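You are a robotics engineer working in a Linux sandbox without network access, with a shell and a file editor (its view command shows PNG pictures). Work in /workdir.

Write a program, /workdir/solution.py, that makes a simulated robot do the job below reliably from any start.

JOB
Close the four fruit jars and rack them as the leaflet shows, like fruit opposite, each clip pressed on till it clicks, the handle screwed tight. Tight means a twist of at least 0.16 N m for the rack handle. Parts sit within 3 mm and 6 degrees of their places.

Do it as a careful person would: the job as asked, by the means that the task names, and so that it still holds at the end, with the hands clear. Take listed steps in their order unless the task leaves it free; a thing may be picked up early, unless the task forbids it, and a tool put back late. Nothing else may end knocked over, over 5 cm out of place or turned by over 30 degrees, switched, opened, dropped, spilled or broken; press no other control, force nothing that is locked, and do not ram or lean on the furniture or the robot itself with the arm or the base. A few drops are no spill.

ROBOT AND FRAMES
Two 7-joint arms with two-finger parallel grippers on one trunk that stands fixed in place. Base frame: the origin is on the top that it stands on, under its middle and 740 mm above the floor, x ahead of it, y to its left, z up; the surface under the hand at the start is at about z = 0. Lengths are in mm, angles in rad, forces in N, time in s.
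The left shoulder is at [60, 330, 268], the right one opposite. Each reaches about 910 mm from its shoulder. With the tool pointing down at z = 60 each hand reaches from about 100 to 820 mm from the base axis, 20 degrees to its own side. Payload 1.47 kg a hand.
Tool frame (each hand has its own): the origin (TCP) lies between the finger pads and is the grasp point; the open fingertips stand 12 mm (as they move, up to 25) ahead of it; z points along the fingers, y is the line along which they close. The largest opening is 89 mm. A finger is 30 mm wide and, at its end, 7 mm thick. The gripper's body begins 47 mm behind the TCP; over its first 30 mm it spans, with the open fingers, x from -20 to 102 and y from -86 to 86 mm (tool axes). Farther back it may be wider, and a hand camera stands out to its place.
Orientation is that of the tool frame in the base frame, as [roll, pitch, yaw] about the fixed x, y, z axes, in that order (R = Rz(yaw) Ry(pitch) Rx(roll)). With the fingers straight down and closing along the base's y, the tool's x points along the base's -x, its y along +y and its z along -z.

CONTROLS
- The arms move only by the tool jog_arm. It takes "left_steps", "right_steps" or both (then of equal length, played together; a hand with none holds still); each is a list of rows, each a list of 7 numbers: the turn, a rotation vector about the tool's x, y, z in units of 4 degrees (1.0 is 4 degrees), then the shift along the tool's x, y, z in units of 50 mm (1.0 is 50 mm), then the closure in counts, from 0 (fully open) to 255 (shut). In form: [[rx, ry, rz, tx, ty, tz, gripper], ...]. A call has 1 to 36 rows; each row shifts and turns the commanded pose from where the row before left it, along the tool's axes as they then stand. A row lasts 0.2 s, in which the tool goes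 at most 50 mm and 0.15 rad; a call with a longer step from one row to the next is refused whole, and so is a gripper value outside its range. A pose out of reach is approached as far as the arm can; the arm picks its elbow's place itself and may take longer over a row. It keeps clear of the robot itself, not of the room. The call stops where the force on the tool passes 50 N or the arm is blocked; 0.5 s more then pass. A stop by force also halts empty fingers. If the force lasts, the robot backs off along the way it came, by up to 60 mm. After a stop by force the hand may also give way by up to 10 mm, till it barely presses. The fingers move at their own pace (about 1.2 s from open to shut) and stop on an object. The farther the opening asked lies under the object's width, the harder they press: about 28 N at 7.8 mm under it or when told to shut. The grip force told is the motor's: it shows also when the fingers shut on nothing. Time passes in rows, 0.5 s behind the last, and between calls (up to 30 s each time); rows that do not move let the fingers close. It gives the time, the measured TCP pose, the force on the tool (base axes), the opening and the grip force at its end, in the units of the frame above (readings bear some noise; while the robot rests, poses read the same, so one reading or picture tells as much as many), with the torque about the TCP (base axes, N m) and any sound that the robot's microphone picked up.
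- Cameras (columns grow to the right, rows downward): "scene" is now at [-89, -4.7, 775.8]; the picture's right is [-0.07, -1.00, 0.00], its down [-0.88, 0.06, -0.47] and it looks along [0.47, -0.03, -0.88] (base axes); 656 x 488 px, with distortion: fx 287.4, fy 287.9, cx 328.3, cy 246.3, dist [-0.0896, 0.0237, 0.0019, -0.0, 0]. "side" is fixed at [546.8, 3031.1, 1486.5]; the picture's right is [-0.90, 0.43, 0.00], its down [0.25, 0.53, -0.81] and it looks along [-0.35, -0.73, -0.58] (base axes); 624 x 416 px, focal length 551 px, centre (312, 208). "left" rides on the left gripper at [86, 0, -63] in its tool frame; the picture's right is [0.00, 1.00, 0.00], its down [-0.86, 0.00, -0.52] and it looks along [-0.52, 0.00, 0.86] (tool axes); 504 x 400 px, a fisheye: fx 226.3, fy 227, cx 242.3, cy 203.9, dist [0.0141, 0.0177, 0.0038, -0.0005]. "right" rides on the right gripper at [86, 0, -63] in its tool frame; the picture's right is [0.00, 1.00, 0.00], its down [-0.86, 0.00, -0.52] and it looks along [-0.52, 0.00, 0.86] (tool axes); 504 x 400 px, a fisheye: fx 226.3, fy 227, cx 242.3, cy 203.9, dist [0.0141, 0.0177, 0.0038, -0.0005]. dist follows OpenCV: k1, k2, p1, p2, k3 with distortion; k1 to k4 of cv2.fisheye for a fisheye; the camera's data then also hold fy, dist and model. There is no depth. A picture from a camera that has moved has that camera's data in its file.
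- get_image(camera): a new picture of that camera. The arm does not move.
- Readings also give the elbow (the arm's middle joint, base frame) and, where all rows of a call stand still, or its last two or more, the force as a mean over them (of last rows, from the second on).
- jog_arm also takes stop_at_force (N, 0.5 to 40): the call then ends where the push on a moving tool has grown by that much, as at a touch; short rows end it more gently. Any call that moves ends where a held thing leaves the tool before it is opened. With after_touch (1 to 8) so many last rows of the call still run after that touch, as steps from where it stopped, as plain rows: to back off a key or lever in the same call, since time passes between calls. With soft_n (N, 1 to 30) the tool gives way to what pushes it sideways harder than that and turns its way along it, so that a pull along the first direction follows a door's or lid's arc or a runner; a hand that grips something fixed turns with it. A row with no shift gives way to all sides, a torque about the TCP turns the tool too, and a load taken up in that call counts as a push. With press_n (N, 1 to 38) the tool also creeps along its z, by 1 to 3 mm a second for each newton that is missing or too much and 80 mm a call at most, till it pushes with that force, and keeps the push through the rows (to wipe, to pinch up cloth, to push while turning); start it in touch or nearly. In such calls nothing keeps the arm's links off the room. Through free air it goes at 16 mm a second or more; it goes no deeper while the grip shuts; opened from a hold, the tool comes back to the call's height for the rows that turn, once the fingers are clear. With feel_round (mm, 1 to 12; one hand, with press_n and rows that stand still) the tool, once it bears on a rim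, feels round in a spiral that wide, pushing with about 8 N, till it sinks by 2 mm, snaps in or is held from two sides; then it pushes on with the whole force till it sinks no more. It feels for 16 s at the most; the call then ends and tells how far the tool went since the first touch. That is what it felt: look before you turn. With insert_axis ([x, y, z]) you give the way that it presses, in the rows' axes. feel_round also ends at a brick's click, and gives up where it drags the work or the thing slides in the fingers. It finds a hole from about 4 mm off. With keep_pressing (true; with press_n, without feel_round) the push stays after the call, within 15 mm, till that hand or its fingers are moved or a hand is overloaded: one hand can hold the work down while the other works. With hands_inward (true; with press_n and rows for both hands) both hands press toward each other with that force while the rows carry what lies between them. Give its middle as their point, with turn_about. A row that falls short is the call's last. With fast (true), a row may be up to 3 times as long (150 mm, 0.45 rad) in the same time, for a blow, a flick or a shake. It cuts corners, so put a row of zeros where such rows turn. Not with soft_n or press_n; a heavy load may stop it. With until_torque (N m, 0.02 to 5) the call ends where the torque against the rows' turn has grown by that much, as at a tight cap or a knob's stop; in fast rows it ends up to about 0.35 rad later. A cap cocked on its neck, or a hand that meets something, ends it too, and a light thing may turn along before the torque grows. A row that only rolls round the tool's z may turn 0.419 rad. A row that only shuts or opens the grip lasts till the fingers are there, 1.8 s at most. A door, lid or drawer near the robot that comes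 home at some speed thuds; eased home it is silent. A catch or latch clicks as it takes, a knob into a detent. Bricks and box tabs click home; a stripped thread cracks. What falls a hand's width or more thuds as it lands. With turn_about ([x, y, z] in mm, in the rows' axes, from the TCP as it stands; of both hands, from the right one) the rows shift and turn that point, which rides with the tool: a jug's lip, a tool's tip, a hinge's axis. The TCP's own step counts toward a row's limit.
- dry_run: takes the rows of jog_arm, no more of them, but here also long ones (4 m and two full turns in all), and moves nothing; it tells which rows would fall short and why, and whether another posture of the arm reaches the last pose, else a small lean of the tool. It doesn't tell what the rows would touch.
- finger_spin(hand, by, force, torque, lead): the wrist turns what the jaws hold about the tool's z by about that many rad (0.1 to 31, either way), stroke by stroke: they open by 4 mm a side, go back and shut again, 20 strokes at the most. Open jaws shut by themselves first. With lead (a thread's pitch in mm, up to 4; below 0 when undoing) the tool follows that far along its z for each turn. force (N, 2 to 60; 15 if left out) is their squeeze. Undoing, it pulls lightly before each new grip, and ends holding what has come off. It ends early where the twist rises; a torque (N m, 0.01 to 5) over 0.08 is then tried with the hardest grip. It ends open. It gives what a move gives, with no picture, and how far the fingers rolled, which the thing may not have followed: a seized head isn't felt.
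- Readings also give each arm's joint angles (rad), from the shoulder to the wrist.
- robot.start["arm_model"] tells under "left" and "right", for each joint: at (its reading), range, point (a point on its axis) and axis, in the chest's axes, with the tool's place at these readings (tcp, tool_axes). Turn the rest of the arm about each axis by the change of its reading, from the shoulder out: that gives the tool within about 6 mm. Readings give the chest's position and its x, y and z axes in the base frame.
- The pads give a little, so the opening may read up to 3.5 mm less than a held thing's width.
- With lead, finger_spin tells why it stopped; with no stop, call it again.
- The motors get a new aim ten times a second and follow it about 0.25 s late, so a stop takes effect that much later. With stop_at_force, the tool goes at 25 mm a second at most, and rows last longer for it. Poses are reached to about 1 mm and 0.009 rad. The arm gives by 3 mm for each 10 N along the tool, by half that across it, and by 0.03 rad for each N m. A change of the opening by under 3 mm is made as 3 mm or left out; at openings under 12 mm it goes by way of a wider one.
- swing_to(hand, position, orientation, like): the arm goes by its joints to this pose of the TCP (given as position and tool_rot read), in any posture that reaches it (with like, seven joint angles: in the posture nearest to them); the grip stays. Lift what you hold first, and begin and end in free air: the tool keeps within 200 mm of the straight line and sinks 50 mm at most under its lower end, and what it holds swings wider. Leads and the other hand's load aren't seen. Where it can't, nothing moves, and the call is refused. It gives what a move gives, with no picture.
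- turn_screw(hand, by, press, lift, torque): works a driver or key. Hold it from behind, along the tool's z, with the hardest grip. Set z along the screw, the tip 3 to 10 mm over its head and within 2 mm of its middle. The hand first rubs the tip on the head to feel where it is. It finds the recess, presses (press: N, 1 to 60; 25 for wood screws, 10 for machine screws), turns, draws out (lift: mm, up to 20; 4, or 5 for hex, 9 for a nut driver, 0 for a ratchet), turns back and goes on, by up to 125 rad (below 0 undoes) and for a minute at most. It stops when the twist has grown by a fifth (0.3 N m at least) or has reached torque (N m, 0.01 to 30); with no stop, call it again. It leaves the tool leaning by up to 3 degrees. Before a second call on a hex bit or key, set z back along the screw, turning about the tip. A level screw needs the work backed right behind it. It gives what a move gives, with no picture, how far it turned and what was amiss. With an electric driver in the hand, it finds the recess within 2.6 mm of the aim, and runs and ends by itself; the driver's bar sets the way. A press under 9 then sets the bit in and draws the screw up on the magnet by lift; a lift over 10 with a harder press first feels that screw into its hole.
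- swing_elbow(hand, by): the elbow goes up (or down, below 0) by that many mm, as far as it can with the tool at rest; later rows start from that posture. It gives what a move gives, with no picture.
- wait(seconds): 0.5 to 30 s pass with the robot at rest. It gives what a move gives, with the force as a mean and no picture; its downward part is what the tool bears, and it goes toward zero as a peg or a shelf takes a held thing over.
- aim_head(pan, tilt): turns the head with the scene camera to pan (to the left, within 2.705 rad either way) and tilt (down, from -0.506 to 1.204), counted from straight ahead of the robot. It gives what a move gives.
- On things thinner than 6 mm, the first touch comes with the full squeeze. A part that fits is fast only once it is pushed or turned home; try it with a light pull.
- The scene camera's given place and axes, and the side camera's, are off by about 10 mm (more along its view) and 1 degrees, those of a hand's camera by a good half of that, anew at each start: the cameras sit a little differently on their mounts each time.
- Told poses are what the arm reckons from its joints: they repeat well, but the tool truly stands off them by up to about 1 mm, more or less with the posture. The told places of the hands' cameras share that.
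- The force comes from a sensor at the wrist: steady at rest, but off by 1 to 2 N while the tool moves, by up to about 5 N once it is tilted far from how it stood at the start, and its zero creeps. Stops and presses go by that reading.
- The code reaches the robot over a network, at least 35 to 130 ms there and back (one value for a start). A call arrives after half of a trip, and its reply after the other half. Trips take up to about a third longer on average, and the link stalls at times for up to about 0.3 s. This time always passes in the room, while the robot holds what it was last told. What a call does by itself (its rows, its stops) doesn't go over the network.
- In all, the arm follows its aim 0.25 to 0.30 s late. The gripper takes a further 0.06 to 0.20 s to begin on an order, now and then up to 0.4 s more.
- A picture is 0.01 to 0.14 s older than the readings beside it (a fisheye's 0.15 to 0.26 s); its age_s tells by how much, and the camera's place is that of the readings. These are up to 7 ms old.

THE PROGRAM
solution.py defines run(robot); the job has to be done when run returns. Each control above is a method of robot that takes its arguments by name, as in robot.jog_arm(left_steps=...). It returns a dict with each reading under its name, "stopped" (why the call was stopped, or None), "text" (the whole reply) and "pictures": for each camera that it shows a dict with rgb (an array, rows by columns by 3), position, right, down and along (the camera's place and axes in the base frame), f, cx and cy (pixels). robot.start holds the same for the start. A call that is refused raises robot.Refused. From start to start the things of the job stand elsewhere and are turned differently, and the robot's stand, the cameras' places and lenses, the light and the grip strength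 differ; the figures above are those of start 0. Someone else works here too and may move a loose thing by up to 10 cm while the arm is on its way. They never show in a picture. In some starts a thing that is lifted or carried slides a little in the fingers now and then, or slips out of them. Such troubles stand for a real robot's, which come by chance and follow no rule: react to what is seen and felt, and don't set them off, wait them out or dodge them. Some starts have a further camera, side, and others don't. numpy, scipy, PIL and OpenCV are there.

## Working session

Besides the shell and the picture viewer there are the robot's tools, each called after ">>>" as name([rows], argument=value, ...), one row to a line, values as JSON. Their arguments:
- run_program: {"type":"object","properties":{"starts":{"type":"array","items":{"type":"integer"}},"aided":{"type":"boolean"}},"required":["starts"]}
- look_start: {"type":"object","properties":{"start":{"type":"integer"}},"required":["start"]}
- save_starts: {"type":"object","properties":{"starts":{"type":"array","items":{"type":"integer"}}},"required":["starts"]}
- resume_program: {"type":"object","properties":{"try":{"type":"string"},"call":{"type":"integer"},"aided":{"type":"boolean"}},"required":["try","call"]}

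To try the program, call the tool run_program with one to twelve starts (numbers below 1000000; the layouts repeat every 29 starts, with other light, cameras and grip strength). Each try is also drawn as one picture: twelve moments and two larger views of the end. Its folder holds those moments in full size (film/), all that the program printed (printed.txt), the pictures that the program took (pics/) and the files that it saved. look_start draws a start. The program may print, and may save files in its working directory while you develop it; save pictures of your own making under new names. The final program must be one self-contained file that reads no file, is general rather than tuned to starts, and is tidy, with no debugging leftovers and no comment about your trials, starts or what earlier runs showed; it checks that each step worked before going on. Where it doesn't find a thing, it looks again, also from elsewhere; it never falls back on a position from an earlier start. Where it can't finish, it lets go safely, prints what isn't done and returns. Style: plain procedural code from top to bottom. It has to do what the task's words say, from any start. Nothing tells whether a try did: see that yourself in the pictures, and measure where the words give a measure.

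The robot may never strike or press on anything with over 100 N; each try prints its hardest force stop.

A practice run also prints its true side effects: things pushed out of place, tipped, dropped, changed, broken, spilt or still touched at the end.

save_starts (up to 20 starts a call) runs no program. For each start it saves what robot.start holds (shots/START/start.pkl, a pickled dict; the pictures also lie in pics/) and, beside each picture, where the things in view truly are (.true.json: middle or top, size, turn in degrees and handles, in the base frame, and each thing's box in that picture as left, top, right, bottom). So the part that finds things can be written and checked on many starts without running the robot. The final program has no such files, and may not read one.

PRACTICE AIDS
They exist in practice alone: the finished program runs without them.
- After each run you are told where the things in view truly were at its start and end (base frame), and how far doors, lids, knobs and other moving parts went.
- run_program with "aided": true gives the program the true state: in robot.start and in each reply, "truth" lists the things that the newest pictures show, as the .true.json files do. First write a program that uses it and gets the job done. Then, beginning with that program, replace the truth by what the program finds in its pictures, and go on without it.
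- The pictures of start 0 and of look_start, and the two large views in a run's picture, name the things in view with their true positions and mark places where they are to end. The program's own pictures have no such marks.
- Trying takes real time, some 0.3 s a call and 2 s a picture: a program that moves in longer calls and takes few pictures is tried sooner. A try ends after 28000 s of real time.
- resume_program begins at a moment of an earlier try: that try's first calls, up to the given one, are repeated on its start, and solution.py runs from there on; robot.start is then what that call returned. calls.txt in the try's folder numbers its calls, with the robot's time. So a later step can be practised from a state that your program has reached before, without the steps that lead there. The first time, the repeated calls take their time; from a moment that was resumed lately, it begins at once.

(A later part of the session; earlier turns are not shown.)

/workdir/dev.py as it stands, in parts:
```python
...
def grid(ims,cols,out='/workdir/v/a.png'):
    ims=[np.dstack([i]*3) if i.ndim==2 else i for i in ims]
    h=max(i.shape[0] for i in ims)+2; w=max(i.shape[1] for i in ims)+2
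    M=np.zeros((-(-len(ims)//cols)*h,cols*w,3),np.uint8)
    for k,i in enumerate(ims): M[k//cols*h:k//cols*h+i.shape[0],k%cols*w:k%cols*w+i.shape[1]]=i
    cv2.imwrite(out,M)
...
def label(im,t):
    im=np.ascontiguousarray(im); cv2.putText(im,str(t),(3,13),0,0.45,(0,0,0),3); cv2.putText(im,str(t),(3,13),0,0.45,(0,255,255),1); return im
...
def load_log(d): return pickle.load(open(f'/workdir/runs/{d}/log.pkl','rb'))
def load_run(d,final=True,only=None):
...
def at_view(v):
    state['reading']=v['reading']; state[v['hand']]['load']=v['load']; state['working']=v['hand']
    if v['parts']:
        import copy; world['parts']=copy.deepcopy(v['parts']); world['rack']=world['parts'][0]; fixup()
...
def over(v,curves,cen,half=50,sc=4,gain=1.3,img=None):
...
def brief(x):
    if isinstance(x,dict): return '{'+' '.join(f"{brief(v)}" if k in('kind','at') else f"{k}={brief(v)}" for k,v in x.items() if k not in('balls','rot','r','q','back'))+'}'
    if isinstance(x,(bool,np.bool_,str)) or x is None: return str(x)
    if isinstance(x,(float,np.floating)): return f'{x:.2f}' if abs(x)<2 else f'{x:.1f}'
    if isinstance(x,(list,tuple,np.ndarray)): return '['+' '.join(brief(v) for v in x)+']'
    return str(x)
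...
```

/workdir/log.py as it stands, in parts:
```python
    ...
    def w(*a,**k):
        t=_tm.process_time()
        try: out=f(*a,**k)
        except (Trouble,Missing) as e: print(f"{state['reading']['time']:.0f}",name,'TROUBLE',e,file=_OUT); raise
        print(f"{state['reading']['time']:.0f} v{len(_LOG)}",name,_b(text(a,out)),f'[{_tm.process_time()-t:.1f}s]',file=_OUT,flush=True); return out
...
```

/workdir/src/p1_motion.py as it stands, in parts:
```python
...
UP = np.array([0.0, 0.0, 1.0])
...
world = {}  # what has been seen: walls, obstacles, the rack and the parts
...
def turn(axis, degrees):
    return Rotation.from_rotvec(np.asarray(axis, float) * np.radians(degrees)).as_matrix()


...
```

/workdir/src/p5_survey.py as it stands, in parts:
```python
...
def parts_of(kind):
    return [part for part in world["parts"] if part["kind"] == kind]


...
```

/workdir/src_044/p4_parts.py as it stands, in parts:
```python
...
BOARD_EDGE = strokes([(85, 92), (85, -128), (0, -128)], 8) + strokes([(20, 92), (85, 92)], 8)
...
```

```bash
cd /workdir && cat src/p5_survey.py; cat dev.py; cat sm.sh
```

```text
# ---------------------------------------------------------------- looking about

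def other(hand):
    return HANDS[hand == "left"]


def park(hand):
    """Lean an arm back with its hand high up, turned outward as far as there is room, out of the other's way."""
    rests = np.array([(outward, -1.1, 0, 1.5, 0, 1.6, 0) for outward in (0.9, 0.5, 0.25, 0)])
    roomy = travel_gaps(hand, rests).min(1) > 25
    rest = rests[roomy][0] if roomy.any() else rests[-1]
    p, r, _, _ = forward(hand, rest)
    travel(hand, rest, p[0], r[0])
    state[hand].update(rest=rest, parked=True)


def take_turn(hand):
    """Let this hand be the one that works; the other one rests."""
    if not state[other(hand)]["parked"]:
        park(other(hand))
    state["working"], state[hand]["parked"] = hand, False


def hand_near(place):
    """The hand to look at a place with: the working one, unless the other is much nearer."""
    hand = state["working"]
    far = {side: apart(place, state[side]["arm"]["points"][0]) for side in HANDS}
    return other(hand) if far[hand] > max(600, far[other(hand)]) and state[other(hand)]["mount"].any() else hand


def about(yaw, spread, cost=0.0):
    return [(yaw + change, cost + abs(change) / 40) for change in range(-spread, spread + 1, 20)]


def look_at(hand, target, distance, yaws, tilts=(10, 0, 20)):
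    """A view of the target from about that far, in a list; empty where the arm can't get there."""
    take_turn(hand)
    options = []
    for yaw, yaw_cost in yaws:
        for rank, tilt in enumerate(tilts):
            r = turn(UP, yaw) @ DOWN @ turn((0, 1, 0), tilt)
            options.append({"p": np.array(target) - r @ (distance * SIGHT_LINE + CAMERA_AT), "r": r, "back": 0 * UP,
                            "opening": reading(hand, "grip_width"), "cost": yaw_cost + 0.7 * rank})
    try:
        hover_at(hand, rank_poses(hand, options, extra=11), "a viewpoint")
    except Trouble:
        return []
    return [take_view(hand)]


def look_round(hand, target, distance):
    """Views of a place from three sides."""
    return [blank_leaflets(view) for yaw in (180, 60, -60)
            for view in look_at(hand, target - 25 * heading(yaw), distance, about(yaw, 40), (10, 0, 20, -20, -35))]


def overview(thorough=False):
    """Views of the bench from above everything on it, each hand taking its own half."""
    far = 130 - world["bench"]["edge"]
    spots = {"left": [(240, 420), (430, 400), (430, 130), (230, 130)],
             "right": [(200, far), (500, far), (430, -130), (230, -130)]}
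    if thorough:
        spots["left"] += [(100, 160), (520, 250)]
        spots["right"] += [(100, -160), (60, far), (350, -330), (600, far)]
    views = []
    for hand in HANDS:
        grip(hand, OPEN)
        for x, y in spots[hand]:
            views += look_at(hand, (x, y, 0), 440, about(180, 60) + about(0, 60, 0.5))
    return views


def calibrate(hand):
    """Look at the empty rack from all round, and so learn how the hand's camera sits."""
    rack, views = world["rack"], []
    for yaw, aside, distance, tilts in ((180, 60, 230, (10, 20)), (110, -70, 260, (0, 10)), (30, 0, 200, (20, 10)),
                                        (-50, 70, 260, (0, 10)), (-120, -50, 220, (20, 10))):
        views += look_at(hand, rack["at"] + aside * heading(yaw + 90), distance, about(yaw, 40), tilts + (-20, -35))
    if not views:
        raise Trouble("the rack is out of this hand's sight")
    found = max((fit_holes(view, (*rack["at"][:2], 0), 45) for view in views[:2]), key=lambda fit: fit[1])[0][:3]
    for _ in range(2):
        state[hand]["mount"], found, misfit = fit_mount(views, found)
    if misfit > 0.6:
        state[hand]["mount"] = np.zeros(6)
        raise Trouble("the views of the rack don't agree")
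    rack.update(at=at_height(found, 0), yaw=found[2])
    return views


# ---------------------------------------------------------------- keeping track of the parts

def parts_of(kind):
    return [part for part in world["parts"] if part["kind"] == kind]


def forget(*parts):
    world["parts"] = [known for known in world["parts"] if not any(known is part for part in parts)]


def still_needed(kind):
    return (2 if kind in JARS else 4) - sum(stack.count(kind) for stack in world["rack"]["stacks"])


def in_rack(part):
    return any(apart(part["at"], socket) < 35 and stack for socket, stack in zip(sockets(), world["rack"]["stacks"]))


def over_rack(part):
    return apart(part["at"], world["rack"]["at"]) < 110


def strays():
    """The loose parts, bar the handle, that lie on the rack or close by a socket; jars come first."""
    return [part for kind in SEATS for part in parts_of(kind)
            if over_rack(part) or any(apart(part["at"], socket) < BY_SOCKET for socket in sockets())]


def loosen(socket):
    """Count the jar in a socket, with what lies on it, as a loose part again, so that it gets lifted out."""
    stack = world["rack"]["stacks"][socket]
    if 0 < len(stack) < len(LAYERS):
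        world["parts"].append({"kind": stack[0], "at": sockets()[socket], "top": stack[-1]})
        world["doubtful"].add(socket)
        stack.clear()


def find_rounds(views, kind):
    """The loose round parts of a kind that the views show, the clearest first."""
    found, jars = [], [socket for socket, stack in zip(sockets(), world["rack"]["stacks"]) if stack]
    jars += [part["at"] for part in world["parts"] if "top" in part]
    if jars and kind not in JARS:
        tops = np.concatenate([jar + np.r_[circle(21, 66, 12), [66 * UP]] for jar in jars])
        views = [without(view, np.c_[tops, np.full(len(tops), 13)]) for view in views]
    for place, _ in spot_round(views, kind)[:9]:
        part = fit_round(views, kind, at_height(place, 0), 8)
        raised = fit_round(views, kind, at_height(place, 15), 8, 9)
        if raised["score"] > part["score"] + (0 if kind == "ring" else 0.1):
            part = raised
        if part["score"] < 0.25 or in_rack(part) or any(apart(part["at"], known["at"]) < 30 for known in found):
            continue
        if kind in JARS or part["score"] > 0.34 or with_tilt(views, part)["score"] > 0.34:
            found.append(part)
    found.sort(key=lambda part: -part["score"])
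    if kind in JARS and sum(part["score"] > 0.4 for part in found) < still_needed(kind):
        for jar in [jar for jar in spot_fallen_jars(views) if jar["kind"] == kind][:1]:
            found = [jar] + [part for part in found if apart(part["at"], jar["at"]) > 50]
    return found[:still_needed(kind)]


def take_stock(views):
    """Work out anew from views of the whole bench where the loose parts, bar the clips, and the clutter are."""
    views = [blank_leaflets(view) for view in views]
    forget(*(part for kind in (*MARKS, "handle") for part in parts_of(kind)))
    for kind in MARKS:
        world["parts"] += find_rounds(views, kind)
    found = [spot_handle(views)] + ([] if parts_of("board") else [fit_board(views, parts_of("ring"))])
    world["parts"] += [part for part in found if part]
    map_clutter(views, 0)
    clear_clutter([world["rack"]])
    for place in spot_blue(views)[:2]:
        if not parts_of("handle"):
            search_near("handle", place)


def see_rack(views, reach):
    """Refit the rack's pose near where it was; tells whether the views show it there."""
    rack = world["rack"]
    plate = rim_score(views, "plate", rack["at"])
    empty = [hole for k, stack in enumerate(rack["stacks"]) if not stack for hole in HOLES[5 * k:5 * k + 5]]
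    holes = [hole_score(view, np.array(empty)) for view in views if empty]
    tops = [(k, stack[:3][-1]) for k, stack in enumerate(rack["stacks"]) if stack]
    rims = [(at_height(SOCKETS[k], SEATS[kind])[None], rim_score(views, kind, at_height(sockets()[k], SEATS[kind])))
            for k, kind in tops]

    def score(poses):
        return (plate(poses * (1, 1, 0)) + sum(fit(poses) for fit in holes) * len(empty) / 10 / len(views)
                + sum(fit(laid_out(seat, poses)[:, 0]) for seat, fit in rims) / 4)

    before = np.array([*rack["at"][:2], rack["yaw"]])
    best, _ = best_fit(score, before, (reach, reach, 2 * reach), (2, 2, 3))
    if plate(best[None] * (1, 1, 0))[0] < 0.2:
        return False
    if np.abs(best - before).max() < 3:
        best = (best + before) / 2
    rack.update(at=at_height(best, 0), yaw=best[2])
    return True


def find_rack(views):
    """Put the rack where these views show it, wherever that is."""
    place = spot_rack(views)
    if place is None:
        raise Trouble("the rack doesn't show")
    world["rack"]["at"] = at_height(place, 0)


def survey():
    """Map the room, find the rack, learn how the cameras sit, and find the parts."""
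    views = overview()
    map_room(views)
    find_rack(views)
    map_clutter([blank_leaflets({**view, "colour": view["colour"].copy()}) for view in views], 1)
    among_parts = np.linalg.norm(bench_grid(*CLUTTER_AREA, CELL) - world["rack"]["at"], axis=-1) < 280
    world["heights"][among_parts] = np.minimum(world["heights"][among_parts], HEIGHTS["cherry"] + 10)
    clear_clutter([])
    calibrate("right")
    for _ in range(2):
        try:
            calibrate("left")
            break
        except Trouble as trouble:
            print(f"The left hand's camera isn't set up: {trouble}.")
            find_rack(look_round("right", world["rack"]["at"], 380))
            calibrate("right")
    map_room(views)
    take_stock(views)
    search_for("clip", False)


def survey_clips(xs, ys, fallen):
    """Look closely at a stretch of the bench for the clips, which hardly show from afar."""
    views = []
    for row, y in enumerate(np.linspace(*ys, int((ys[1] - ys[0]) / 190) + 2)):
        for x in np.linspace(*xs, int((xs[1] - xs[0]) / 200) + 2)[::(-1) ** row]:
            if on_bench(np.array([x, y, 0]), -40):
                views += look_at("right" if y < 150 else "left", (x, y, 0), 230, [(a, 0) for a in range(0, 360, 30)])
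    views = [blank_leaflets(view) for view in views]
    note_clips(views, (xs[0] - 170, xs[1] + 170), (ys[0] - 120, ys[1] + 150), fallen)


def note_clips(views, xs, ys, fallen):
    """Add the clips that the views show within these bounds to the known parts."""
    for clip in spot_clips(views, xs, ys, fallen):
        known = [apart(clip_middle(clip), clip_middle(part)) < 30 for part in parts_of("clip")]
        if clip["score"] > 0.32 and not any(known) and len(known) < still_needed("clip"):
            world["parts"].append(clip)
    clear_clutter(parts_of("clip"))


def search_for(kind, thorough):
    """Look for loose parts of a kind where none is known."""
    if kind != "clip":
        views = overview(thorough)
        if not see_rack(best_views(views, world["rack"]["at"], 3), 10):
            find_rack(views)
        take_stock(views)
        return
    survey_clips((170, 540), (90 - world["bench"]["edge"], -100), thorough)
    if thorough:
        survey_clips((170, 500), (80, 400), True)


def search_near(kind, place):
    """Look round a place for a part that is no longer where it was; tells whether one turned up."""
    known = len(world["parts"])
    views = look_round(hand_near(place), at_height(place, 0), {"clip": 240, "ring": 260, "lid": 260}.get(kind, 330))
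    if views and kind == "clip":
        note_clips(views, (place[0] - 170, place[0] + 170), (place[1] - 170, place[1] + 170), True)
    elif views:
        found = [spot_handle(views)] if kind == "handle" else find_rounds(views, kind)
        for part in found:
            if part and apart(part["at"], place) < 250 and all(
                    apart(part["at"], same["at"]) > 30 for same in parts_of(kind)):
                world["parts"].append(with_tilt(views, part))
                clear_clutter([part])
    for part in world["parts"][known:]:
        part["just found"] = apart(part["at"], place) < 10
    return len(world["parts"]) > known
# offline harness: exec(open('dev.py').read())
import glob,pickle,json,time,os,sys
for _f in sorted(glob.glob('/workdir/src/p*.py')): exec(compile(open(_f).read(),_f,'exec'))
def begin_off(st):
    state.clear(); world.clear(); state.update(robot=None,reading=st)
    for h in HANDS:
        state[h]=dict(arm=load_arm(st,h),load=None,opening=88.8,mount=np.zeros(6),refused=[],parked=True,rest=joints(h)); state[h]['aim']=pose(h)
def truth(s):
    T={}
    for f in glob.glob(f'/workdir/shots/{s%29}/pics/*.true.json'):
        for t in json.load(open(f))['things']: T[(t['name'],tuple(t['centre']))]=t
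    return list(T.values())
def start_of(s): return pickle.load(open(f'/workdir/shots/{s}/start.pkl','rb'))
def grid(ims,cols,out='/workdir/v/a.png'):
    ims=[np.dstack([i]*3) if i.ndim==2 else i for i in ims]
    h=max(i.shape[0] for i in ims)+2; w=max(i.shape[1] for i in ims)+2
    M=np.zeros((-(-len(ims)//cols)*h,cols*w,3),np.uint8)
    for k,i in enumerate(ims): M[k//cols*h:k//cols*h+i.shape[0],k%cols*w:k%cols*w+i.shape[1]]=i
    cv2.imwrite(out,M)
def u8(a,lo=0,hi=1): return np.nan_to_num(np.clip((a-lo)/(hi-lo),0,1)*255).astype(np.uint8)
def label(im,t):
    im=np.ascontiguousarray(im); cv2.putText(im,str(t),(3,13),0,0.45,(0,0,0),3); cv2.putText(im,str(t),(3,13),0,0.45,(0,255,255),1); return im
def top(a): return np.ascontiguousarray(a[::-1,::-1])
def load_log(d): return pickle.load(open(f'/workdir/runs/{d}/log.pkl','rb'))
def load_run(d,final=True,only=None):
    L=load_log(d); st=L['start']
    if 'arm_model' not in st: st={**st,'arm_model':start_of(0)['arm_model']}
    begin_off(st); V=[]
    for h in HANDS:
        if 'arms' in L: state[h]['arm']=L['arms'][h]
        if L.get('wood',{}).get(h) is not None: state[h]['wood']=L['wood'][h]
    for n,e in enumerate(L['log']):
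        if only and not only(n,e): continue
        state['reading']=e['reading']
        for h in HANDS: state[h]['mount']=L['mounts'][h] if final else e['mount']
        v=make_view(e['hand'],e['picture']); v.update(n=n,**{k:e.get(k) for k in('tag','reading','truth','load','parts','call')}); V.append(v)
    world.update(L['world']); world.setdefault('margin',1.0); fixup(); return V
def at_view(v):
    state['reading']=v['reading']; state[v['hand']]['load']=v['load']; state['working']=v['hand']
    if v['parts']:
        import copy; world['parts']=copy.deepcopy(v['parts']); world['rack']=world['parts'][0]; fixup()
NAMES={'cherry':'cherry jar','plum':'yellow plum jar','lid':'glass lid','ring':'rubber ring','clip':'spring clip','rack':'preserving rack'}
def nearest(T,kind,p): 
    return min((t for t in T if t['name']==NAMES[kind]),key=lambda t:np.linalg.norm(np.array(t['centre'])-p))
def tool_of(rd,h): return np.array(rd[h+'_position']),Rotation.from_euler('xyz',rd[h+'_tool_rot']).as_matrix()
def rgbf(v):
    im=v['rgb'][:,:,::-1].astype(np.float32); im[np.isnan(v['colour'][...,0])]=np.nan; return im
def over(v,curves,cen,half=50,sc=4,gain=1.3,img=None):
    u=np.round(project(v,np.array(cen,float))).astype(int); x0,y0=u-half
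    M=np.float32([[sc,0,-x0*sc+sc/2-.5],[0,sc,-y0*sc+sc/2-.5]])
    src=v['rgb'][:,:,::-1].copy() if img is None else np.dstack([img]*3)
    im=cv2.warpAffine(src,M,(int(2*half*sc),int(2*half*sc)),flags=cv2.INTER_CUBIC)
    im=np.clip(im*float(gain),0,255).astype(np.uint8)
    cols=[(0,255,255),(255,255,0),(255,0,255),(0,255,0),(0,0,255),(255,100,0)]
    for k,C in enumerate(curves):
        for q in project(v,np.array(C,float)).reshape(-1,2)@M[:,:2].T+M[:,2]: cv2.circle(im,tuple(np.round(q*4).astype(int)),4,cols[k%6],-1,cv2.LINE_AA,2)
    return im
def brief(x):
    if isinstance(x,dict): return '{'+' '.join(f"{brief(v)}" if k in('kind','at') else f"{k}={brief(v)}" for k,v in x.items() if k not in('balls','rot','r','q','back'))+'}'
    if isinstance(x,(bool,np.bool_,str)) or x is None: return str(x)
    if isinstance(x,(float,np.floating)): return f'{x:.2f}' if abs(x)<2 else f'{x:.1f}'
    if isinstance(x,(list,tuple,np.ndarray)): return '['+' '.join(brief(v) for v in x)+']'
    return str(x)
def load_ck(d,k):
    L=load_log(d); c=pickle.loads(L['ck'][k]); state.clear(); world.clear(); state.update(c['state']); world.update(c['world']); fixup()
    state['reading']=[x['reading'] for x in L['calls'] if x['reading'].get('time')==c['time'] and 'left_position' in x['reading']][-1]; clear_clutter([]); [(state[h].setdefault('refused',[]),state[h].setdefault('parked',h!=state['working'])) for h in HANDS]; world.setdefault('doubtful',set()); world.setdefault('sought',None); world.setdefault('hidden',None); world.setdefault('margin',1.0); return L

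def fixup():
    for p in world['parts']:
        if p['kind']=='clip': p.setdefault('way','standing' if p['standing'] else 'lying')
        if p['kind']=='handle' and 'axis' not in p: p['axis']=unit(np.cross(UP,p['stem'])) if not p['standing'] else heading(p.get('yaw',0))
#!/bin/sh
# summary of a batch: sh sm.sh 036
for d in runs/$1_*; do echo "## ${d#runs/} $(grep -E '^== ' $d/trace.txt | tail -1 | cut -d' ' -f3)s $(grep '^real' $d/trace.txt) $(grep -h 'Not done' $d/printed.txt | head -1)"; grep -E 'RETRY|INJECT|^   !|Error' $d/trace.txt | grep -v ' snap' | sed 's/traced\///; s/; the commanded.*//' | cut -c1-${2:-130} | awk '{k=$0; sub(/^[0-9]+/,"",k); if(k!=p) print; p=k}' | head -${3:-8}; done
```

```bash
cd /workdir && cat > t80.py <<'EOF'
exec(open('dev.py').read())
import re
for d in sorted(glob.glob('runs/04[35]_*')+glob.glob('runs/038_*')):
    L=open(d+'/trace.txt').read().splitlines()
    # last handle section
    idx=[i for i,l in enumerate(L) if 'touch_down' in l and '21.8]' in l]
    if not idx: continue
    out=[]
    for i in idx:
        m=re.search(r'\[([-\d. ]+)\] high ([-\d.]+)',L[i])
        xy=np.array(m.group(1).split(),float)
        if not out: x0=xy
        out.append(f"({xy[0]-x0[0]:.1f},{xy[1]-x0[1]:.1f}) {m.group(2)}")
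    print(d[5:],x0[:2],' | '.join(out))
EOF
python t80.py
```

```text
038_start30 [360.6 -36.4] (0.0,0.0) 1.3
038_start31 [ 389.4 -289.5] (0.0,0.0) 5.47 | (1.3,0.0) 6.57 | (0.6,1.1) 4.87 | (-0.7,1.1) 0.87
038_start32 [ 290.7 -285.1] (0.0,0.0) 1.1
038_start33 [ 353.5 -205.5] (0.0,0.0) 1.6
038_start36 [184.7 -46.3] (0.0,0.0) 5.19 | (1.3,0.0) 6.09 | (0.7,1.1) 5.49 | (-0.6,1.1) 0.79
038_start44 [ 341.6 -201.1] (0.0,0.0) 1.2
038_start72 [426.4 -85.7] (0.0,0.0) 6.0 | (1.1,6.9) 7.2 | (1.3,0.0) 6.7 | (0.7,1.1) 5.9 | (-0.6,1.1) 1.2
038_start77 [ 345.9 -232.5] (0.0,0.0) -3.1 | (0.2,0.0) 1.4
038_start80 [417.3 -63.8] (0.0,0.0) 1.3
038_start82 [ 396.4 -221.8] (0.0,0.0) 7.2 | (3.2,6.2) 7.39 | (1.3,0.0) 7.2 | (0.6,1.1) 7.3 | (-0.7,1.1) 7.2 | (-1.3,0.0) 7.2 | (-0.7,-1.2) 1.3
038_start84 [333.4 -59.9] (0.0,0.0) 1.2
043_start140 [ 395.3 -221.9] (0.0,0.0) 1.2
043_start141 [ 407.1 -272. ] (0.0,0.0) 1.48
043_start142 [331.5 -61.1] (0.0,0.0) 1.29
043_start143 [ 370.9 -103.5] (0.0,0.0) 0.99
043_start144 [369.2 -31.1] (0.0,0.0) 8.7 | (1.3,0.0) 9.3 | (0.7,1.1) 3.2 | (-0.6,1.1) 3.0 | (-1.3,0.0) 7.3 | (-0.6,-1.1) 8.6 | (0.7,-1.1) 8.8 | (2.5,0.0) 7.2 | (2.1,1.2) 2.8 | (1.3,2.1) 1.4
043_start145 [415.9 -76. ] (0.0,0.0) 1.1
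043_start146 [361.2 -36.4] (0.0,0.0) 1.3
043_start147 [ 389.3 -289.8] (0.0,0.0) 1.2
043_start148 [ 290.7 -285.4] (0.0,0.0) 1.6
043_start149 [ 354.5 -206.4] (0.0,0.0) 9.6 | (3.0,6.3) 9.94 | (0.0,0.0) 6.86 | (1.3,0.0) 6.76 | (0.6,1.1) 6.86 | (-0.7,1.1) 6.86 | (-1.3,0.0) 6.86 | (-0.7,-1.2) 6.76 | (0.6,-1.2) 6.86 | (2.4,0.0) 6.86 | (2.0,1.2) 6.86 | (1.2,2.1) 6.66 | (0.0,2.4) 6.86 | (-1.2,2.1) 6.66 | (-2.1,1.2) 6.66 | (-2.4,0.0) 6.56 | (-2.1,-1.2) 6.16 | (-1.2,-2.1) 0.86
043_start150 [ 420.4 -271.4] (0.0,0.0) 4.69 | (4.5,5.3) 7.09 | (1.3,0.0) 0.99
043_start151 [371.1 -41.7] (0.0,0.0) 1.2
045_start154 [ 366.4 -201.8] (0.0,0.0) 6.4 | (2.2,6.6) 7.19 | (1.3,0.0) 6.9 | (0.6,1.1) 7.0 | (-0.7,1.1) 1.2
045_start158 [355.7 -59.4] (0.0,0.0) 5.4 | (1.3,0.0) 1.0
```

```bash
cd /workdir && cat > t81.py <<'EOF'
exec(open('dev.py').read())
d=sys.argv[1]
L=load_log(d)
C=L['calls']
i0=[i for i,c in enumerate(C) if 'start_handle' in c['tag'] and 'seat_load' in c['tag']]
for c in C[i0[0]-1:i0[-1]+int(sys.argv[2])]:
    r=c['reading']; h=c['hand']
    if h+'_position' not in r: continue
    T=[x for x in c['truth'] or [] if 'rack' in x['name'] or 'handle' in x['name']]
    print(r['time'],'/'.join(c['tag'].split('/')[-3:-1]),brief(r[h+'_position']),r[h+'_force'],r[h+'_moment'],'S' if r.get('stopped') else '',[(x['name'][-4:],x['centre']) for x in T])
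EOF
python t81.py 043_start144 8
```

```text
1376.6 seat_load/touch_down [368.7 -30.5 243.4] [0.3, 0.5, -0.8] [-0.07, 0.06, -0.01]  [('rack', [369.0, -31.0, 15.0])]
1380.4 touch_down/settle [368.5 -31.4 183.7] [0.3, -0.2, -0.8] [0.03, 0.06, 0.0]  [('rack', [369.0, -31.0, 15.0])]
1381.2 touch_down/settle [369.5 -30.6 184.6] [0.1, -0.2, -1.0] [0.03, 0.03, 0.0]  [('rack', [369.0, -31.0, 15.0])]
1382.0 touch_down/settle [368.3 -30.5 184.2] [0.1, 0.0, -1.0] [0.01, 0.03, 0.0]  [('rack', [369.0, -31.0, 15.0])]
1384.5 feel/shift [368.8 -30.6 169.6] [0.5, 0.2, -0.5] [0.05, 0.06, 0.0] S [('rack', [369.0, -31.0, 15.0])]
1385.3 take_up_slide/touch_down [368.5 -30.6 182.2] [0.1, 0.1, -0.7] [0.0, 0.04, 0.0]  [('rack', [369.0, -31.0, 15.0])]
1386.0 take_up_slide/touch_down [376.6 -32.0 181.6] [0.2, -0.1, -0.8] [0.01, 0.04, -0.01]  [('rack', [369.0, -31.0, 15.0])]
1386.8 touch_down/settle [376.3 -32.0 181.6] [0.2, 0.0, -0.9] [0.01, 0.05, 0.0]  [('rack', [369.0, -31.0, 15.0])]
1387.6 touch_down/settle [375.0 -32.7 181.3] [0.3, 0.3, -0.9] [-0.03, 0.05, -0.01]  [('rack', [369.0, -31.0, 15.0])]
1388.4 touch_down/settle [376.1 -32.7 180.9] [0.3, 0.1, -0.9] [-0.01, 0.06, -0.01]  [('rack', [369.0, -31.0, 15.0])]
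1390.7 feel/shift [376.6 -33.1 169.9] [0.2, -0.1, 0.3] [0.04, 0.05, 0.01] S [('rack', [369.0, -31.0, 15.0])]
1391.5 seat_load/touch_down [376.2 -32.7 173.1] [0.4, 0.1, -0.7] [0.0, 0.07, 0.0]  [('rack', [369.0, -31.0, 15.0])]
1392.3 seat_load/touch_down [370.1 -29.7 172.8] [0.5, -0.2, -1.0] [0.04, 0.08, 0.0]  [('rack', [369.0, -31.0, 15.0])]
1393.1 touch_down/settle [370.4 -29.7 172.8] [0.5, -0.4, -1.0] [0.06, 0.1, 0.0]  [('rack', [369.0, -31.0, 15.0])]
1393.9 touch_down/settle [370.0 -31.2 173.3] [0.5, 0.0, -1.1] [0.0, 0.08, -0.01]  [('rack', [369.0, -31.0, 15.0])]
1394.7 touch_down/settle [370.1 -31.1 173.3] [0.4, -0.1, -1.1] [0.02, 0.07, 0.0]  [('rack', [369.0, -31.0, 15.0])]
1396.1 feel/shift [370.2 -31.2 170.2] [0.5, -0.1, 0.3] [0.02, 0.09, 0.0] S [('rack', [369.0, -31.0, 15.0])]
1396.9 take_up_slide/touch_down [369.6 -30.6 181.7] [0.5, -0.4, -0.9] [0.06, 0.09, 0.01]  [('rack', [369.0, -31.0, 15.0])]
1397.7 take_up_slide/touch_down [376.2 -31.2 182.1] [0.4, 0.1, -1.0] [-0.01, 0.07, 0.0]  [('rack', [369.0, -31.0, 15.0])]
1398.5 touch_down/settle [376.0 -31.0 181.6] [0.3, 0.1, -1.0] [-0.01, 0.07, -0.01]  [('rack', [369.0, -31.0, 15.0])]
1399.3 touch_down/settle [376.0 -31.1 181.7] [0.3, 0.0, -1.0] [0.0, 0.07, 0.0]  [('rack', [369.0, -31.0, 15.0])]
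1401.4 feel/shift [376.5 -31.7 170.0] [0.6, -0.1, 0.6] [0.04, 0.06, 0.01] S [('rack', [369.0, -31.0, 15.0])]
1402.2 seat_load/touch_down [376.5 -31.8 172.6] [0.2, 0.2, -0.9] [-0.03, 0.04, 0.0]  [('rack', [369.0, -31.0, 15.0])]
1403.0 seat_load/touch_down [369.2 -30.0 173.3] [0.2, 0.1, -0.8] [-0.01, 0.04, 0.01]  [('rack', [369.0, -31.0, 15.0])]
1403.8 touch_down/settle [369.4 -30.3 173.1] [0.4, -0.1, -0.9] [0.02, 0.08, 0.0]  [('rack', [369.0, -31.0, 15.0])]
1404.7 touch_down/settle [369.7 -29.1 172.6] [0.3, -0.1, -0.7] [0.03, 0.05, 0.0]  [('rack', [369.0, -31.0, 15.0])]
1405.5 touch_down/settle [369.9 -29.1 173.6] [0.2, 0.0, -0.7] [0.01, 0.05, 0.01]  [('rack', [369.0, -31.0, 15.0])]
1407.4 feel/shift [368.0 -30.7 164.1] [-1.3, -2.2, -1.8] [0.03, 0.03, -0.01] S [('rack', [369.0, -31.0, 15.0])]
1408.4 seat_load/touch_down [369.6 -29.6 173.2] [0.4, 0.0, -1.0] [0.0, 0.08, 0.0]  [('rack', [367.0, -29.0, 15.0])]
1409.2 seat_load/touch_down [369.5 -29.0 174.2] [0.3, -0.1, -1.0] [0.01, 0.07, 0.01]  [('rack', [367.0, -29.0, 15.0])]
1410.0 touch_down/settle [370.3 -29.4 174.1] [-0.1, -0.4, -0.9] [0.05, -0.02, 0.01]  [('rack', [367.0, -29.0, 15.0])]
1410.8 touch_down/settle [368.2 -29.9 172.3] [0.2, 0.1, -0.9] [-0.01, 0.04, -0.01]  [('rack', [367.0, -29.0, 15.0])]
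1411.6 touch_down/settle [368.4 -29.7 173.3] [0.4, -0.1, -0.8] [0.02, 0.08, 0.0]  [('rack', [367.0, -29.0, 15.0])]
1413.5 feel/shift [366.5 -28.9 163.9] [-2.6, 1.9, 0.3] [-0.05, 0.01, 0.0] S [('rack', [367.0, -29.0, 15.0])]
1414.3 seat_load/touch_down [370.4 -31.7 177.8] [0.4, 0.4, 0.4] [-0.04, 0.08, -0.01]  [('rack', [367.0, -28.0, 15.0])]
1415.1 seat_load/touch_down [370.3 -31.8 173.9] [0.3, 0.1, -0.9] [0.0, 0.06, 0.0]  [('rack', [367.0, -28.0, 15.0])]
1415.9 touch_down/settle [370.2 -31.7 173.7] [0.3, 0.1, -0.9] [-0.01, 0.06, 0.0]  [('rack', [367.0, -28.0, 15.0])]
1416.7 touch_down/settle [367.6 -31.6 173.4] [0.4, -0.2, -0.8] [0.03, 0.07, 0.01]  [('rack', [367.0, -28.0, 15.0])]
1417.5 touch_down/settle [367.8 -31.4 173.4] [0.4, -0.2, -0.8] [0.03, 0.07, 0.01]  [('rack', [367.0, -28.0, 15.0])]
1419.0 feel/shift [368.4 -30.8 168.2] [0.4, -0.1, -0.9] [0.01, 0.07, 0.0] S [('rack', [367.0, -28.0, 15.0])]
1419.8 seat_load/touch_down [368.2 -30.8 173.6] [0.3, -0.1, -0.9] [0.02, 0.05, 0.0]  [('rack', [367.0, -28.0, 15.0])]
1420.6 seat_load/touch_down [368.4 -32.3 173.3] [0.1, 0.0, -0.8] [0.0, 0.03, 0.0]  [('rack', [367.0, -28.0, 15.0])]
1421.4 touch_down/settle [368.4 -32.1 173.2] [0.2, 0.0, -0.8] [0.0, 0.05, 0.0]  [('rack', [367.0, -28.0, 15.0])]
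1422.8 feel/shift [368.7 -32.5 169.5] [0.5, -0.1, 0.1] [0.01, 0.09, 0.0] S [('rack', [367.0, -28.0, 15.0])]
1423.6 seat_load/touch_down [368.2 -32.5 173.2] [0.6, 0.1, -1.0] [-0.01, 0.1, 0.01]  [('rack', [367.0, -28.0, 15.0])]
1424.4 seat_load/touch_down [369.3 -32.5 173.4] [0.3, 0.0, -1.1] [0.0, 0.06, 0.01]  [('rack', [367.0, -28.0, 15.0])]
1425.2 touch_down/settle [369.3 -32.4 173.4] [0.3, 0.2, -1.0] [-0.02, 0.06, 0.0]  [('rack', [367.0, -28.0, 15.0])]
1426.0 touch_down/settle [368.1 -32.6 172.8] [0.4, -0.1, -1.1] [0.03, 0.07, 0.0]  [('rack', [367.0, -28.0, 15.0])]
1427.0 touch_down/settle [369.3 -31.7 173.3] [0.5, -0.2, -0.8] [0.04, 0.08, 0.0]  [('rack', [367.0, -28.0, 15.0])]
1428.4 feel/shift [369.3 -32.1 169.7] [0.2, 0.0, 0.0] [0.03, 0.07, 0.0] S [('rack', [367.0, -28.0, 15.0])]
1429.2 take_up_slide/touch_down [368.6 -31.3 181.6] [0.4, 0.0, -0.9] [0.01, 0.07, 0.0]  [('rack', [367.0, -28.0, 15.0])]
1430.0 take_up_slide/touch_down [375.8 -31.3 181.4] [0.3, 0.2, -1.0] [-0.04, 0.06, 0.0]  [('rack', [367.0, -28.0, 15.0])]
1430.8 touch_down/settle [375.4 -31.3 181.2] [0.4, 0.2, -0.9] [-0.03, 0.08, 0.0]  [('rack', [367.0, -28.0, 15.0])]
1431.6 touch_down/settle [375.4 -31.3 181.2] [0.3, 0.2, -0.9] [-0.03, 0.06, 0.0]  [('rack', [367.0, -28.0, 15.0])]
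1432.4 touch_down/settle [376.4 -32.3 181.8] [0.3, -0.1, -1.2] [0.01, 0.06, 0.0]  [('rack', [367.0, -28.0, 15.0])]
1434.7 feel/shift [377.4 -32.7 169.6] [0.5, -0.1, 0.6] [0.01, 0.08, 0.01] S [('rack', [367.0, -28.0, 15.0])]
1435.5 seat_load/touch_down [377.1 -32.4 172.7] [0.6, 0.3, -1.1] [-0.04, 0.11, 0.0]  [('rack', [367.0, -28.0, 15.0])]
1436.3 seat_load/touch_down [371.4 -31.0 173.2] [0.7, 0.3, -0.9] [-0.03, 0.12, -0.01]  [('rack', [367.0, -28.0, 15.0])]
1437.1 touch_down/settle [371.4 -30.8 172.8] [0.7, 0.1, -0.9] [-0.02, 0.12, -0.01]  [('rack', [367.0, -28.0, 15.0])]
1437.9 touch_down/settle [371.4 -30.9 172.9] [0.6, 0.3, -0.8] [-0.05, 0.1, -0.01]  [('rack', [367.0, -28.0, 15.0])]
1439.5 feel/shift [370.8 -31.0 168.1] [0.4, 0.1, -1.0] [-0.01, 0.08, 0.0] S [('rack', [367.0, -28.0, 15.0])]
1440.3 seat_load/touch_down [371.3 -31.5 173.4] [0.6, 0.5, -0.6] [-0.07, 0.12, 0.0]  [('rack', [367.0, -28.0, 15.0])]
1441.1 seat_load/touch_down [371.5 -30.3 173.2] [0.4, 0.1, -1.0] [-0.02, 0.08, 0.0]  [('rack', [367.0, -28.0, 15.0])]
1441.9 touch_down/settle [371.5 -30.4 173.2] [0.4, 0.3, -0.9] [-0.04, 0.07, 0.0]  [('rack', [367.0, -28.0, 15.0])]
1442.7 touch_down/settle [371.6 -29.4 172.7] [0.3, 0.3, -0.8] [-0.04, 0.05, 0.0]  [('rack', [367.0, -28.0, 15.0])]
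1443.5 touch_down/settle [371.3 -29.5 173.4] [0.4, -0.1, -0.8] [0.02, 0.07, 0.0]  [('rack', [367.0, -28.0, 15.0])]
1445.4 feel/shift [368.5 -28.8 163.7] [-5.5, 3.7, 0.6] [-0.1, -0.07, 0.01] S [('rack', [367.0, -28.0, 15.0])]
1446.4 seat_load/touch_down [371.3 -29.7 172.6] [0.4, 0.2, -0.7] [-0.01, 0.08, -0.01]  [('rack', [366.0, -27.0, 15.0])]
1447.2 seat_load/touch_down [373.5 -30.0 173.7] [0.6, 0.0, -0.9] [0.0, 0.1, 0.0]  [('rack', [366.0, -27.0, 15.0])]
1448.0 touch_down/settle [373.2 -30.1 173.7] [0.5, 0.0, -1.0] [0.01, 0.09, 0.0]  [('rack', [366.0, -27.0, 15.0])]
1448.8 touch_down/settle [370.1 -29.4 173.0] [0.3, 0.1, -1.5] [-0.02, 0.05, 0.0]  [('rack', [366.0, -27.0, 15.0])]
1449.5 touch_down/settle [370.4 -29.0 173.0] [0.4, -0.1, -1.2] [0.01, 0.06, 0.0]  [('rack', [366.0, -27.0, 15.0])]
1451.5 feel/shift [366.9 -28.5 162.3] [-5.7, 1.8, -0.1] [-0.08, -0.09, 0.01] S [('rack', [367.0, -27.0, 15.0])]
1459.5 add_handle/start_handle [370.2 -26.5 161.1] [-3.5, 6.8, 3.3] [0.15, -0.05, 0.02]  [('rack', [370.0, -26.0, 15.0])]
1460.3 <genexpr>/shift [370.2 -26.5 161.1] [-2.6, 6.6, 1.4] [0.13, -0.01, 0.02]  [('rack', [370.0, -26.0, 15.0])]
1461.1 <genexpr>/shift [370.2 -26.5 161.1] [-2.0, 5.8, -0.6] [0.12, -0.03, 0.02]  [('rack', [370.0, -26.0, 15.0])]
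1461.9 <genexpr>/shift [370.2 -26.5 161.1] [-1.4, 5.1, -2.7] [0.08, -0.07, 0.02]  [('rack', [370.0, -26.0, 15.0])]
1462.7 <genexpr>/shift [370.2 -26.5 161.1] [-0.7, 4.4, -4.7] [0.05, -0.11, 0.02]  [('rack', [370.0, -26.0, 15.0])]
1463.5 add_handle/start_handle [370.2 -26.5 161.1] [-2.8, 6.8, 1.4] [0.11, -0.02, 0.02]  [('rack', [370.0, -26.0, 15.0])]
1465.7 add_handle/screw_down [370.3 -26.5 161.1] [0.5, 0.3, -0.4] [-0.03, 0.08, 0.01]  [('rack', [370.0, -26.0, 15.0])]
```

```bash
cd /workdir && grep -n -E "handle|^== " runs/045_start158/trace.txt | tail -32 | cut -c1-220; cat runs/044_start158/printed.txt; grep -E "handle" runs/043_start149/trace.txt | cut -c1-200 | tail -20
```

```text
105:== ck14 607.8 advance [3, 3, 3, 3]
114:== ck15 647.8 advance [4, 3, 3, 3]
130:== ck16 735.9 advance [4, 4, 3, 3]
144:== ck17 815.4 advance [4, 4, 4, 3]
156:== ck18 919.7 advance [4, 4, 4, 4]
157:920 v76 plan_pick (handle True None) [0.2s]
158:920 v76 plan_pick (handle False None) [0.2s]
159:920 make_room TROUBLE no hand can take the handle
160:920 RETRY no hand can take the handle
161:920 v76 plan_pick (handle True (right {size: 10 opening: 22 cost: 13.41} tilt 17)) [0.5s]
162:938 v77 see_again ({handle [292.6 -427.1 9.0] s0.72} -> None) [0.0s]
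163:938 pick TROUBLE the handle isn't where it was
164:938 RETRY the handle isn't where it was
165:955 v80 search_near ([292.6 -427.1 9.0] [{handle [288.6 -425.9 10.4] s0.85}]) [1.7s]
166:955 v80 plan_pick (handle True (right {size: 10 opening: 22 cost: 12.38} tilt 18)) [1.1s]
167:962 v81 see_again ({handle [288.6 -425.9 10.4] s0.85} -> {handle [288.6 -425.9 10.4] s0.85}) [0.0s]
168:975 v81 pick ({handle size: 10 opening: 22 [-34.1 -0.7 32.0]} 9.9) [0.2s]
169:978 RETRY the handle has slipped out of the fingers
170:995 v84 search_near ([307.6 -347.7 144.0] [{handle [344.1 -480.2 12.2] s0.65}]) [1.2s]
171:995 v84 plan_pick (handle True None) [1.1s]
172:995 v84 plan_pick (handle False (right {size: 10 opening: 22 cost: 5.01} tilt 23)) [1.4s]
173:1001 v85 see_again ({handle [344.1 -480.2 12.2] s0.65} -> {handle [344.1 -480.2 12.2] s0.65}) [0.0s]
174:1016 v85 pick ({handle size: 10 opening: 22 [84.8 0.2 -10.4]} 9.9) [0.2s]
177:1039 v85 plan_pick (handle True (right {size: 10 opening: 22 cost: 2.18} tilt 30)) [0.6s]
178:1046 v86 see_again ({handle [329.0 104.9 10.0] yaw: -106.48} -> {handle [329.0 104.9 10.0] yaw: -106.48}) [0.0s]
179:1060 v86 pick ({handle size: 10 opening: 22 [79.1 -0.8 69.4]} 9.9) [0.4s]
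181:1080 v86 plan_pick (handle True (right {size: 18.4 opening: 44 cost: 1.21} tilt 0)) [0.2s]
182:1087 v87 see_again ({handle [219.4 159.9 134.6] yaw: 90.02} -> {handle [219.3 160.3 134.6] yaw: 90.02}) [0.0s]
183:1100 v87 pick ({handle size: 18.4 opening: 44 [0.1 -0.6 139.0]} 18.3) [0.5s]
202:   ! 1277.8 traced/add_handle/screw_down/spin None stopped in row 14 (right hand): the torque grew by the amount asked; the commanded pose is now the measured on
209:== ck19 1285.3 stand_down [4, 4, 4, 4]
210:== ck20 1285.3 recover [4, 4, 4, 4]
Starting a step over: the ring has slipped out of the fingers.
Starting a step over: the clip doesn't let the fingers down.
Starting a step over: no hand can take the handle.
Starting a step over: no hand can take the handle.
Starting a step over: the handle isn't where it was.
Starting a step over: the handle doesn't let the fingers down.
Starting a step over: the handle doesn't let the fingers down.
Starting a step over: the handle doesn't let the fingers down.
Starting a step over: the handle doesn't let the fingers down.
Starting a step over: the handle doesn't let the fingers down.
Starting a step over: the handle doesn't let the fingers down.
Not done: the handle not screwed tight.
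106 v20 take_stock [{rack [353.7 -206.5 0.0] yaw: 4.7} {cherry [150.0 -210.4 0.0] tilt: [0.0 0.0] s0.73} {cherry [164.8 20.8 0.0] tilt: [0.0 0.0] s0.69} {plum [136.1 238.0 0.0] tilt: [0.0 0.0] s0.69} 
957 v82 plan_pick (handle True (right {size: 10 opening: 22 cost: 8.21} tilt 30)) [1.1s]
977 v83 see_again ({handle [169.0 -372.1 10.9] s0.64} -> {handle [169.0 -372.1 10.9] s0.64}) [0.0s]
986 pick TROUBLE the handle doesn't let the fingers down
986 RETRY the handle doesn't let the fingers down
1009 v86 search_near ([169.0 -372.1 10.9] [{handle [169.5 -370.9 15.9] s0.79}]) [1.6s]
1009 v86 plan_pick (handle True (right {size: 10 opening: 22 cost: 9.0} tilt 30)) [2.7s]
1016 v87 see_again ({handle [169.5 -370.9 15.9] s0.79} -> {handle [169.5 -370.9 15.9] s0.79}) [0.0s]
1026 pick TROUBLE the handle doesn't let the fingers down
1026 RETRY the handle doesn't let the fingers down
1050 v90 search_near ([169.5 -370.9 15.9] [{handle [169.9 -370.5 11.1] s0.77}]) [1.3s]
1050 v90 plan_pick (handle True (right {size: 10 opening: 22 cost: 12.46} tilt 1)) [0.5s]
1062 v91 see_again ({handle [169.9 -370.5 11.1] s0.77} -> {handle [169.9 -370.5 11.1] s0.77}) [0.0s]
1076 v91 pick ({handle size: 10 opening: 22 [-89.8 1.2 17.6]} 9.9) [0.1s]
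1102 v91 plan_pick (handle True (right {size: 18.4 opening: 44 cost: 1.34} tilt 0)) [0.1s]
1112 v92 see_again ({handle [400.1 -20.2 134.6] yaw: 60.16} -> {handle [398.9 -17.2 134.6] yaw: 60.16}) [0.0s]
1125 v92 pick ({handle size: 18.4 opening: 44 [0.2 0.4 139.6]} 18.9) [0.5s]
   ! 1390.8 traced/add_handle/screw_down/spin None stopped in row 13 (right hand): the torque grew by the amount asked; the commanded pose is now the measured on
```

```bash
cd /workdir
cat > t82.py <<'EOF'
exec(open('dev.py').read())
d=sys.argv[1]; ns=[int(x) for x in sys.argv[2].split(',')]
V=load_run(d,only=lambda n,e:n in ns)
ims=[]
for v in V:
    at_view(v)
    H=parts_of('handle') or [p for w in V for p in (w['parts'] or []) if p['kind']=='handle']
    h=H[0]; curves=[[h['at']+k*h['stem'] for k in range(0,135,5)]]
    for b in parts_of('board'):
        curves.append(np.concatenate([p for p,_ in BOARD_EDGE])@turn(UP,b['yaw']).T+b['at'])
        print('board',brief(b))
    print(v['n'],brief(h),[(t['name'],t['centre'],t.get('size'),t.get('turn')) for t in v['truth'] if 'board' in t['name'] or 'handle' in t['name']])
    ims.append(label(over(v,curves,h['at']+60*h['stem'],110,2.5),v['n']))
grid(ims,3)
print(brief(world['bench']))
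EOF
python t82.py 045_start158 76,77,78,79,80,81
```

```text
board {board [307.5 -271.2 0.00] yaw=0.11}
76 {handle [292.6 -427.1 9.0] axis=[0.62 0.78 0.00] stem=[-0.78 0.62 0.04] standing=False score=0.72 tries=1} []
board {board [307.5 -271.2 0.00] yaw=0.11}
77 {handle [292.6 -427.1 9.0] axis=[0.62 0.78 0.00] stem=[-0.78 0.62 0.04] standing=False score=0.72 tries=1} []
board {board [307.5 -271.2 0.00] yaw=0.11}
78 {handle [292.6 -427.1 9.0] axis=[0.62 0.78 0.00] stem=[-0.78 0.62 0.04] standing=False score=0.72 tries=1} []
board {board [307.5 -271.2 0.00] yaw=0.11}
79 {handle [292.6 -427.1 9.0] axis=[0.62 0.78 0.00] stem=[-0.78 0.62 0.04] standing=False score=0.72 tries=1} []
board {board [307.5 -271.2 0.00] yaw=0.11}
80 {handle [288.6 -425.9 10.4] axis=[0.60 0.80 0.00] stem=[-0.80 0.59 0.05] standing=False score=0.85 just found=True tries=1} []
board {board [307.5 -271.2 0.00] yaw=0.11}
81 {handle [292.6 -427.1 9.0] axis=[0.62 0.78 0.00] stem=[-0.78 0.62 0.04] standing=False score=0.72 tries=1} []
{side=[0.00 -1.00 0.00] edge=484.0 ahead=[1.00 0.00 0.00] foot=504.0 leaflets=[[-257.0 169.0] [278.0 704.0]]}
```

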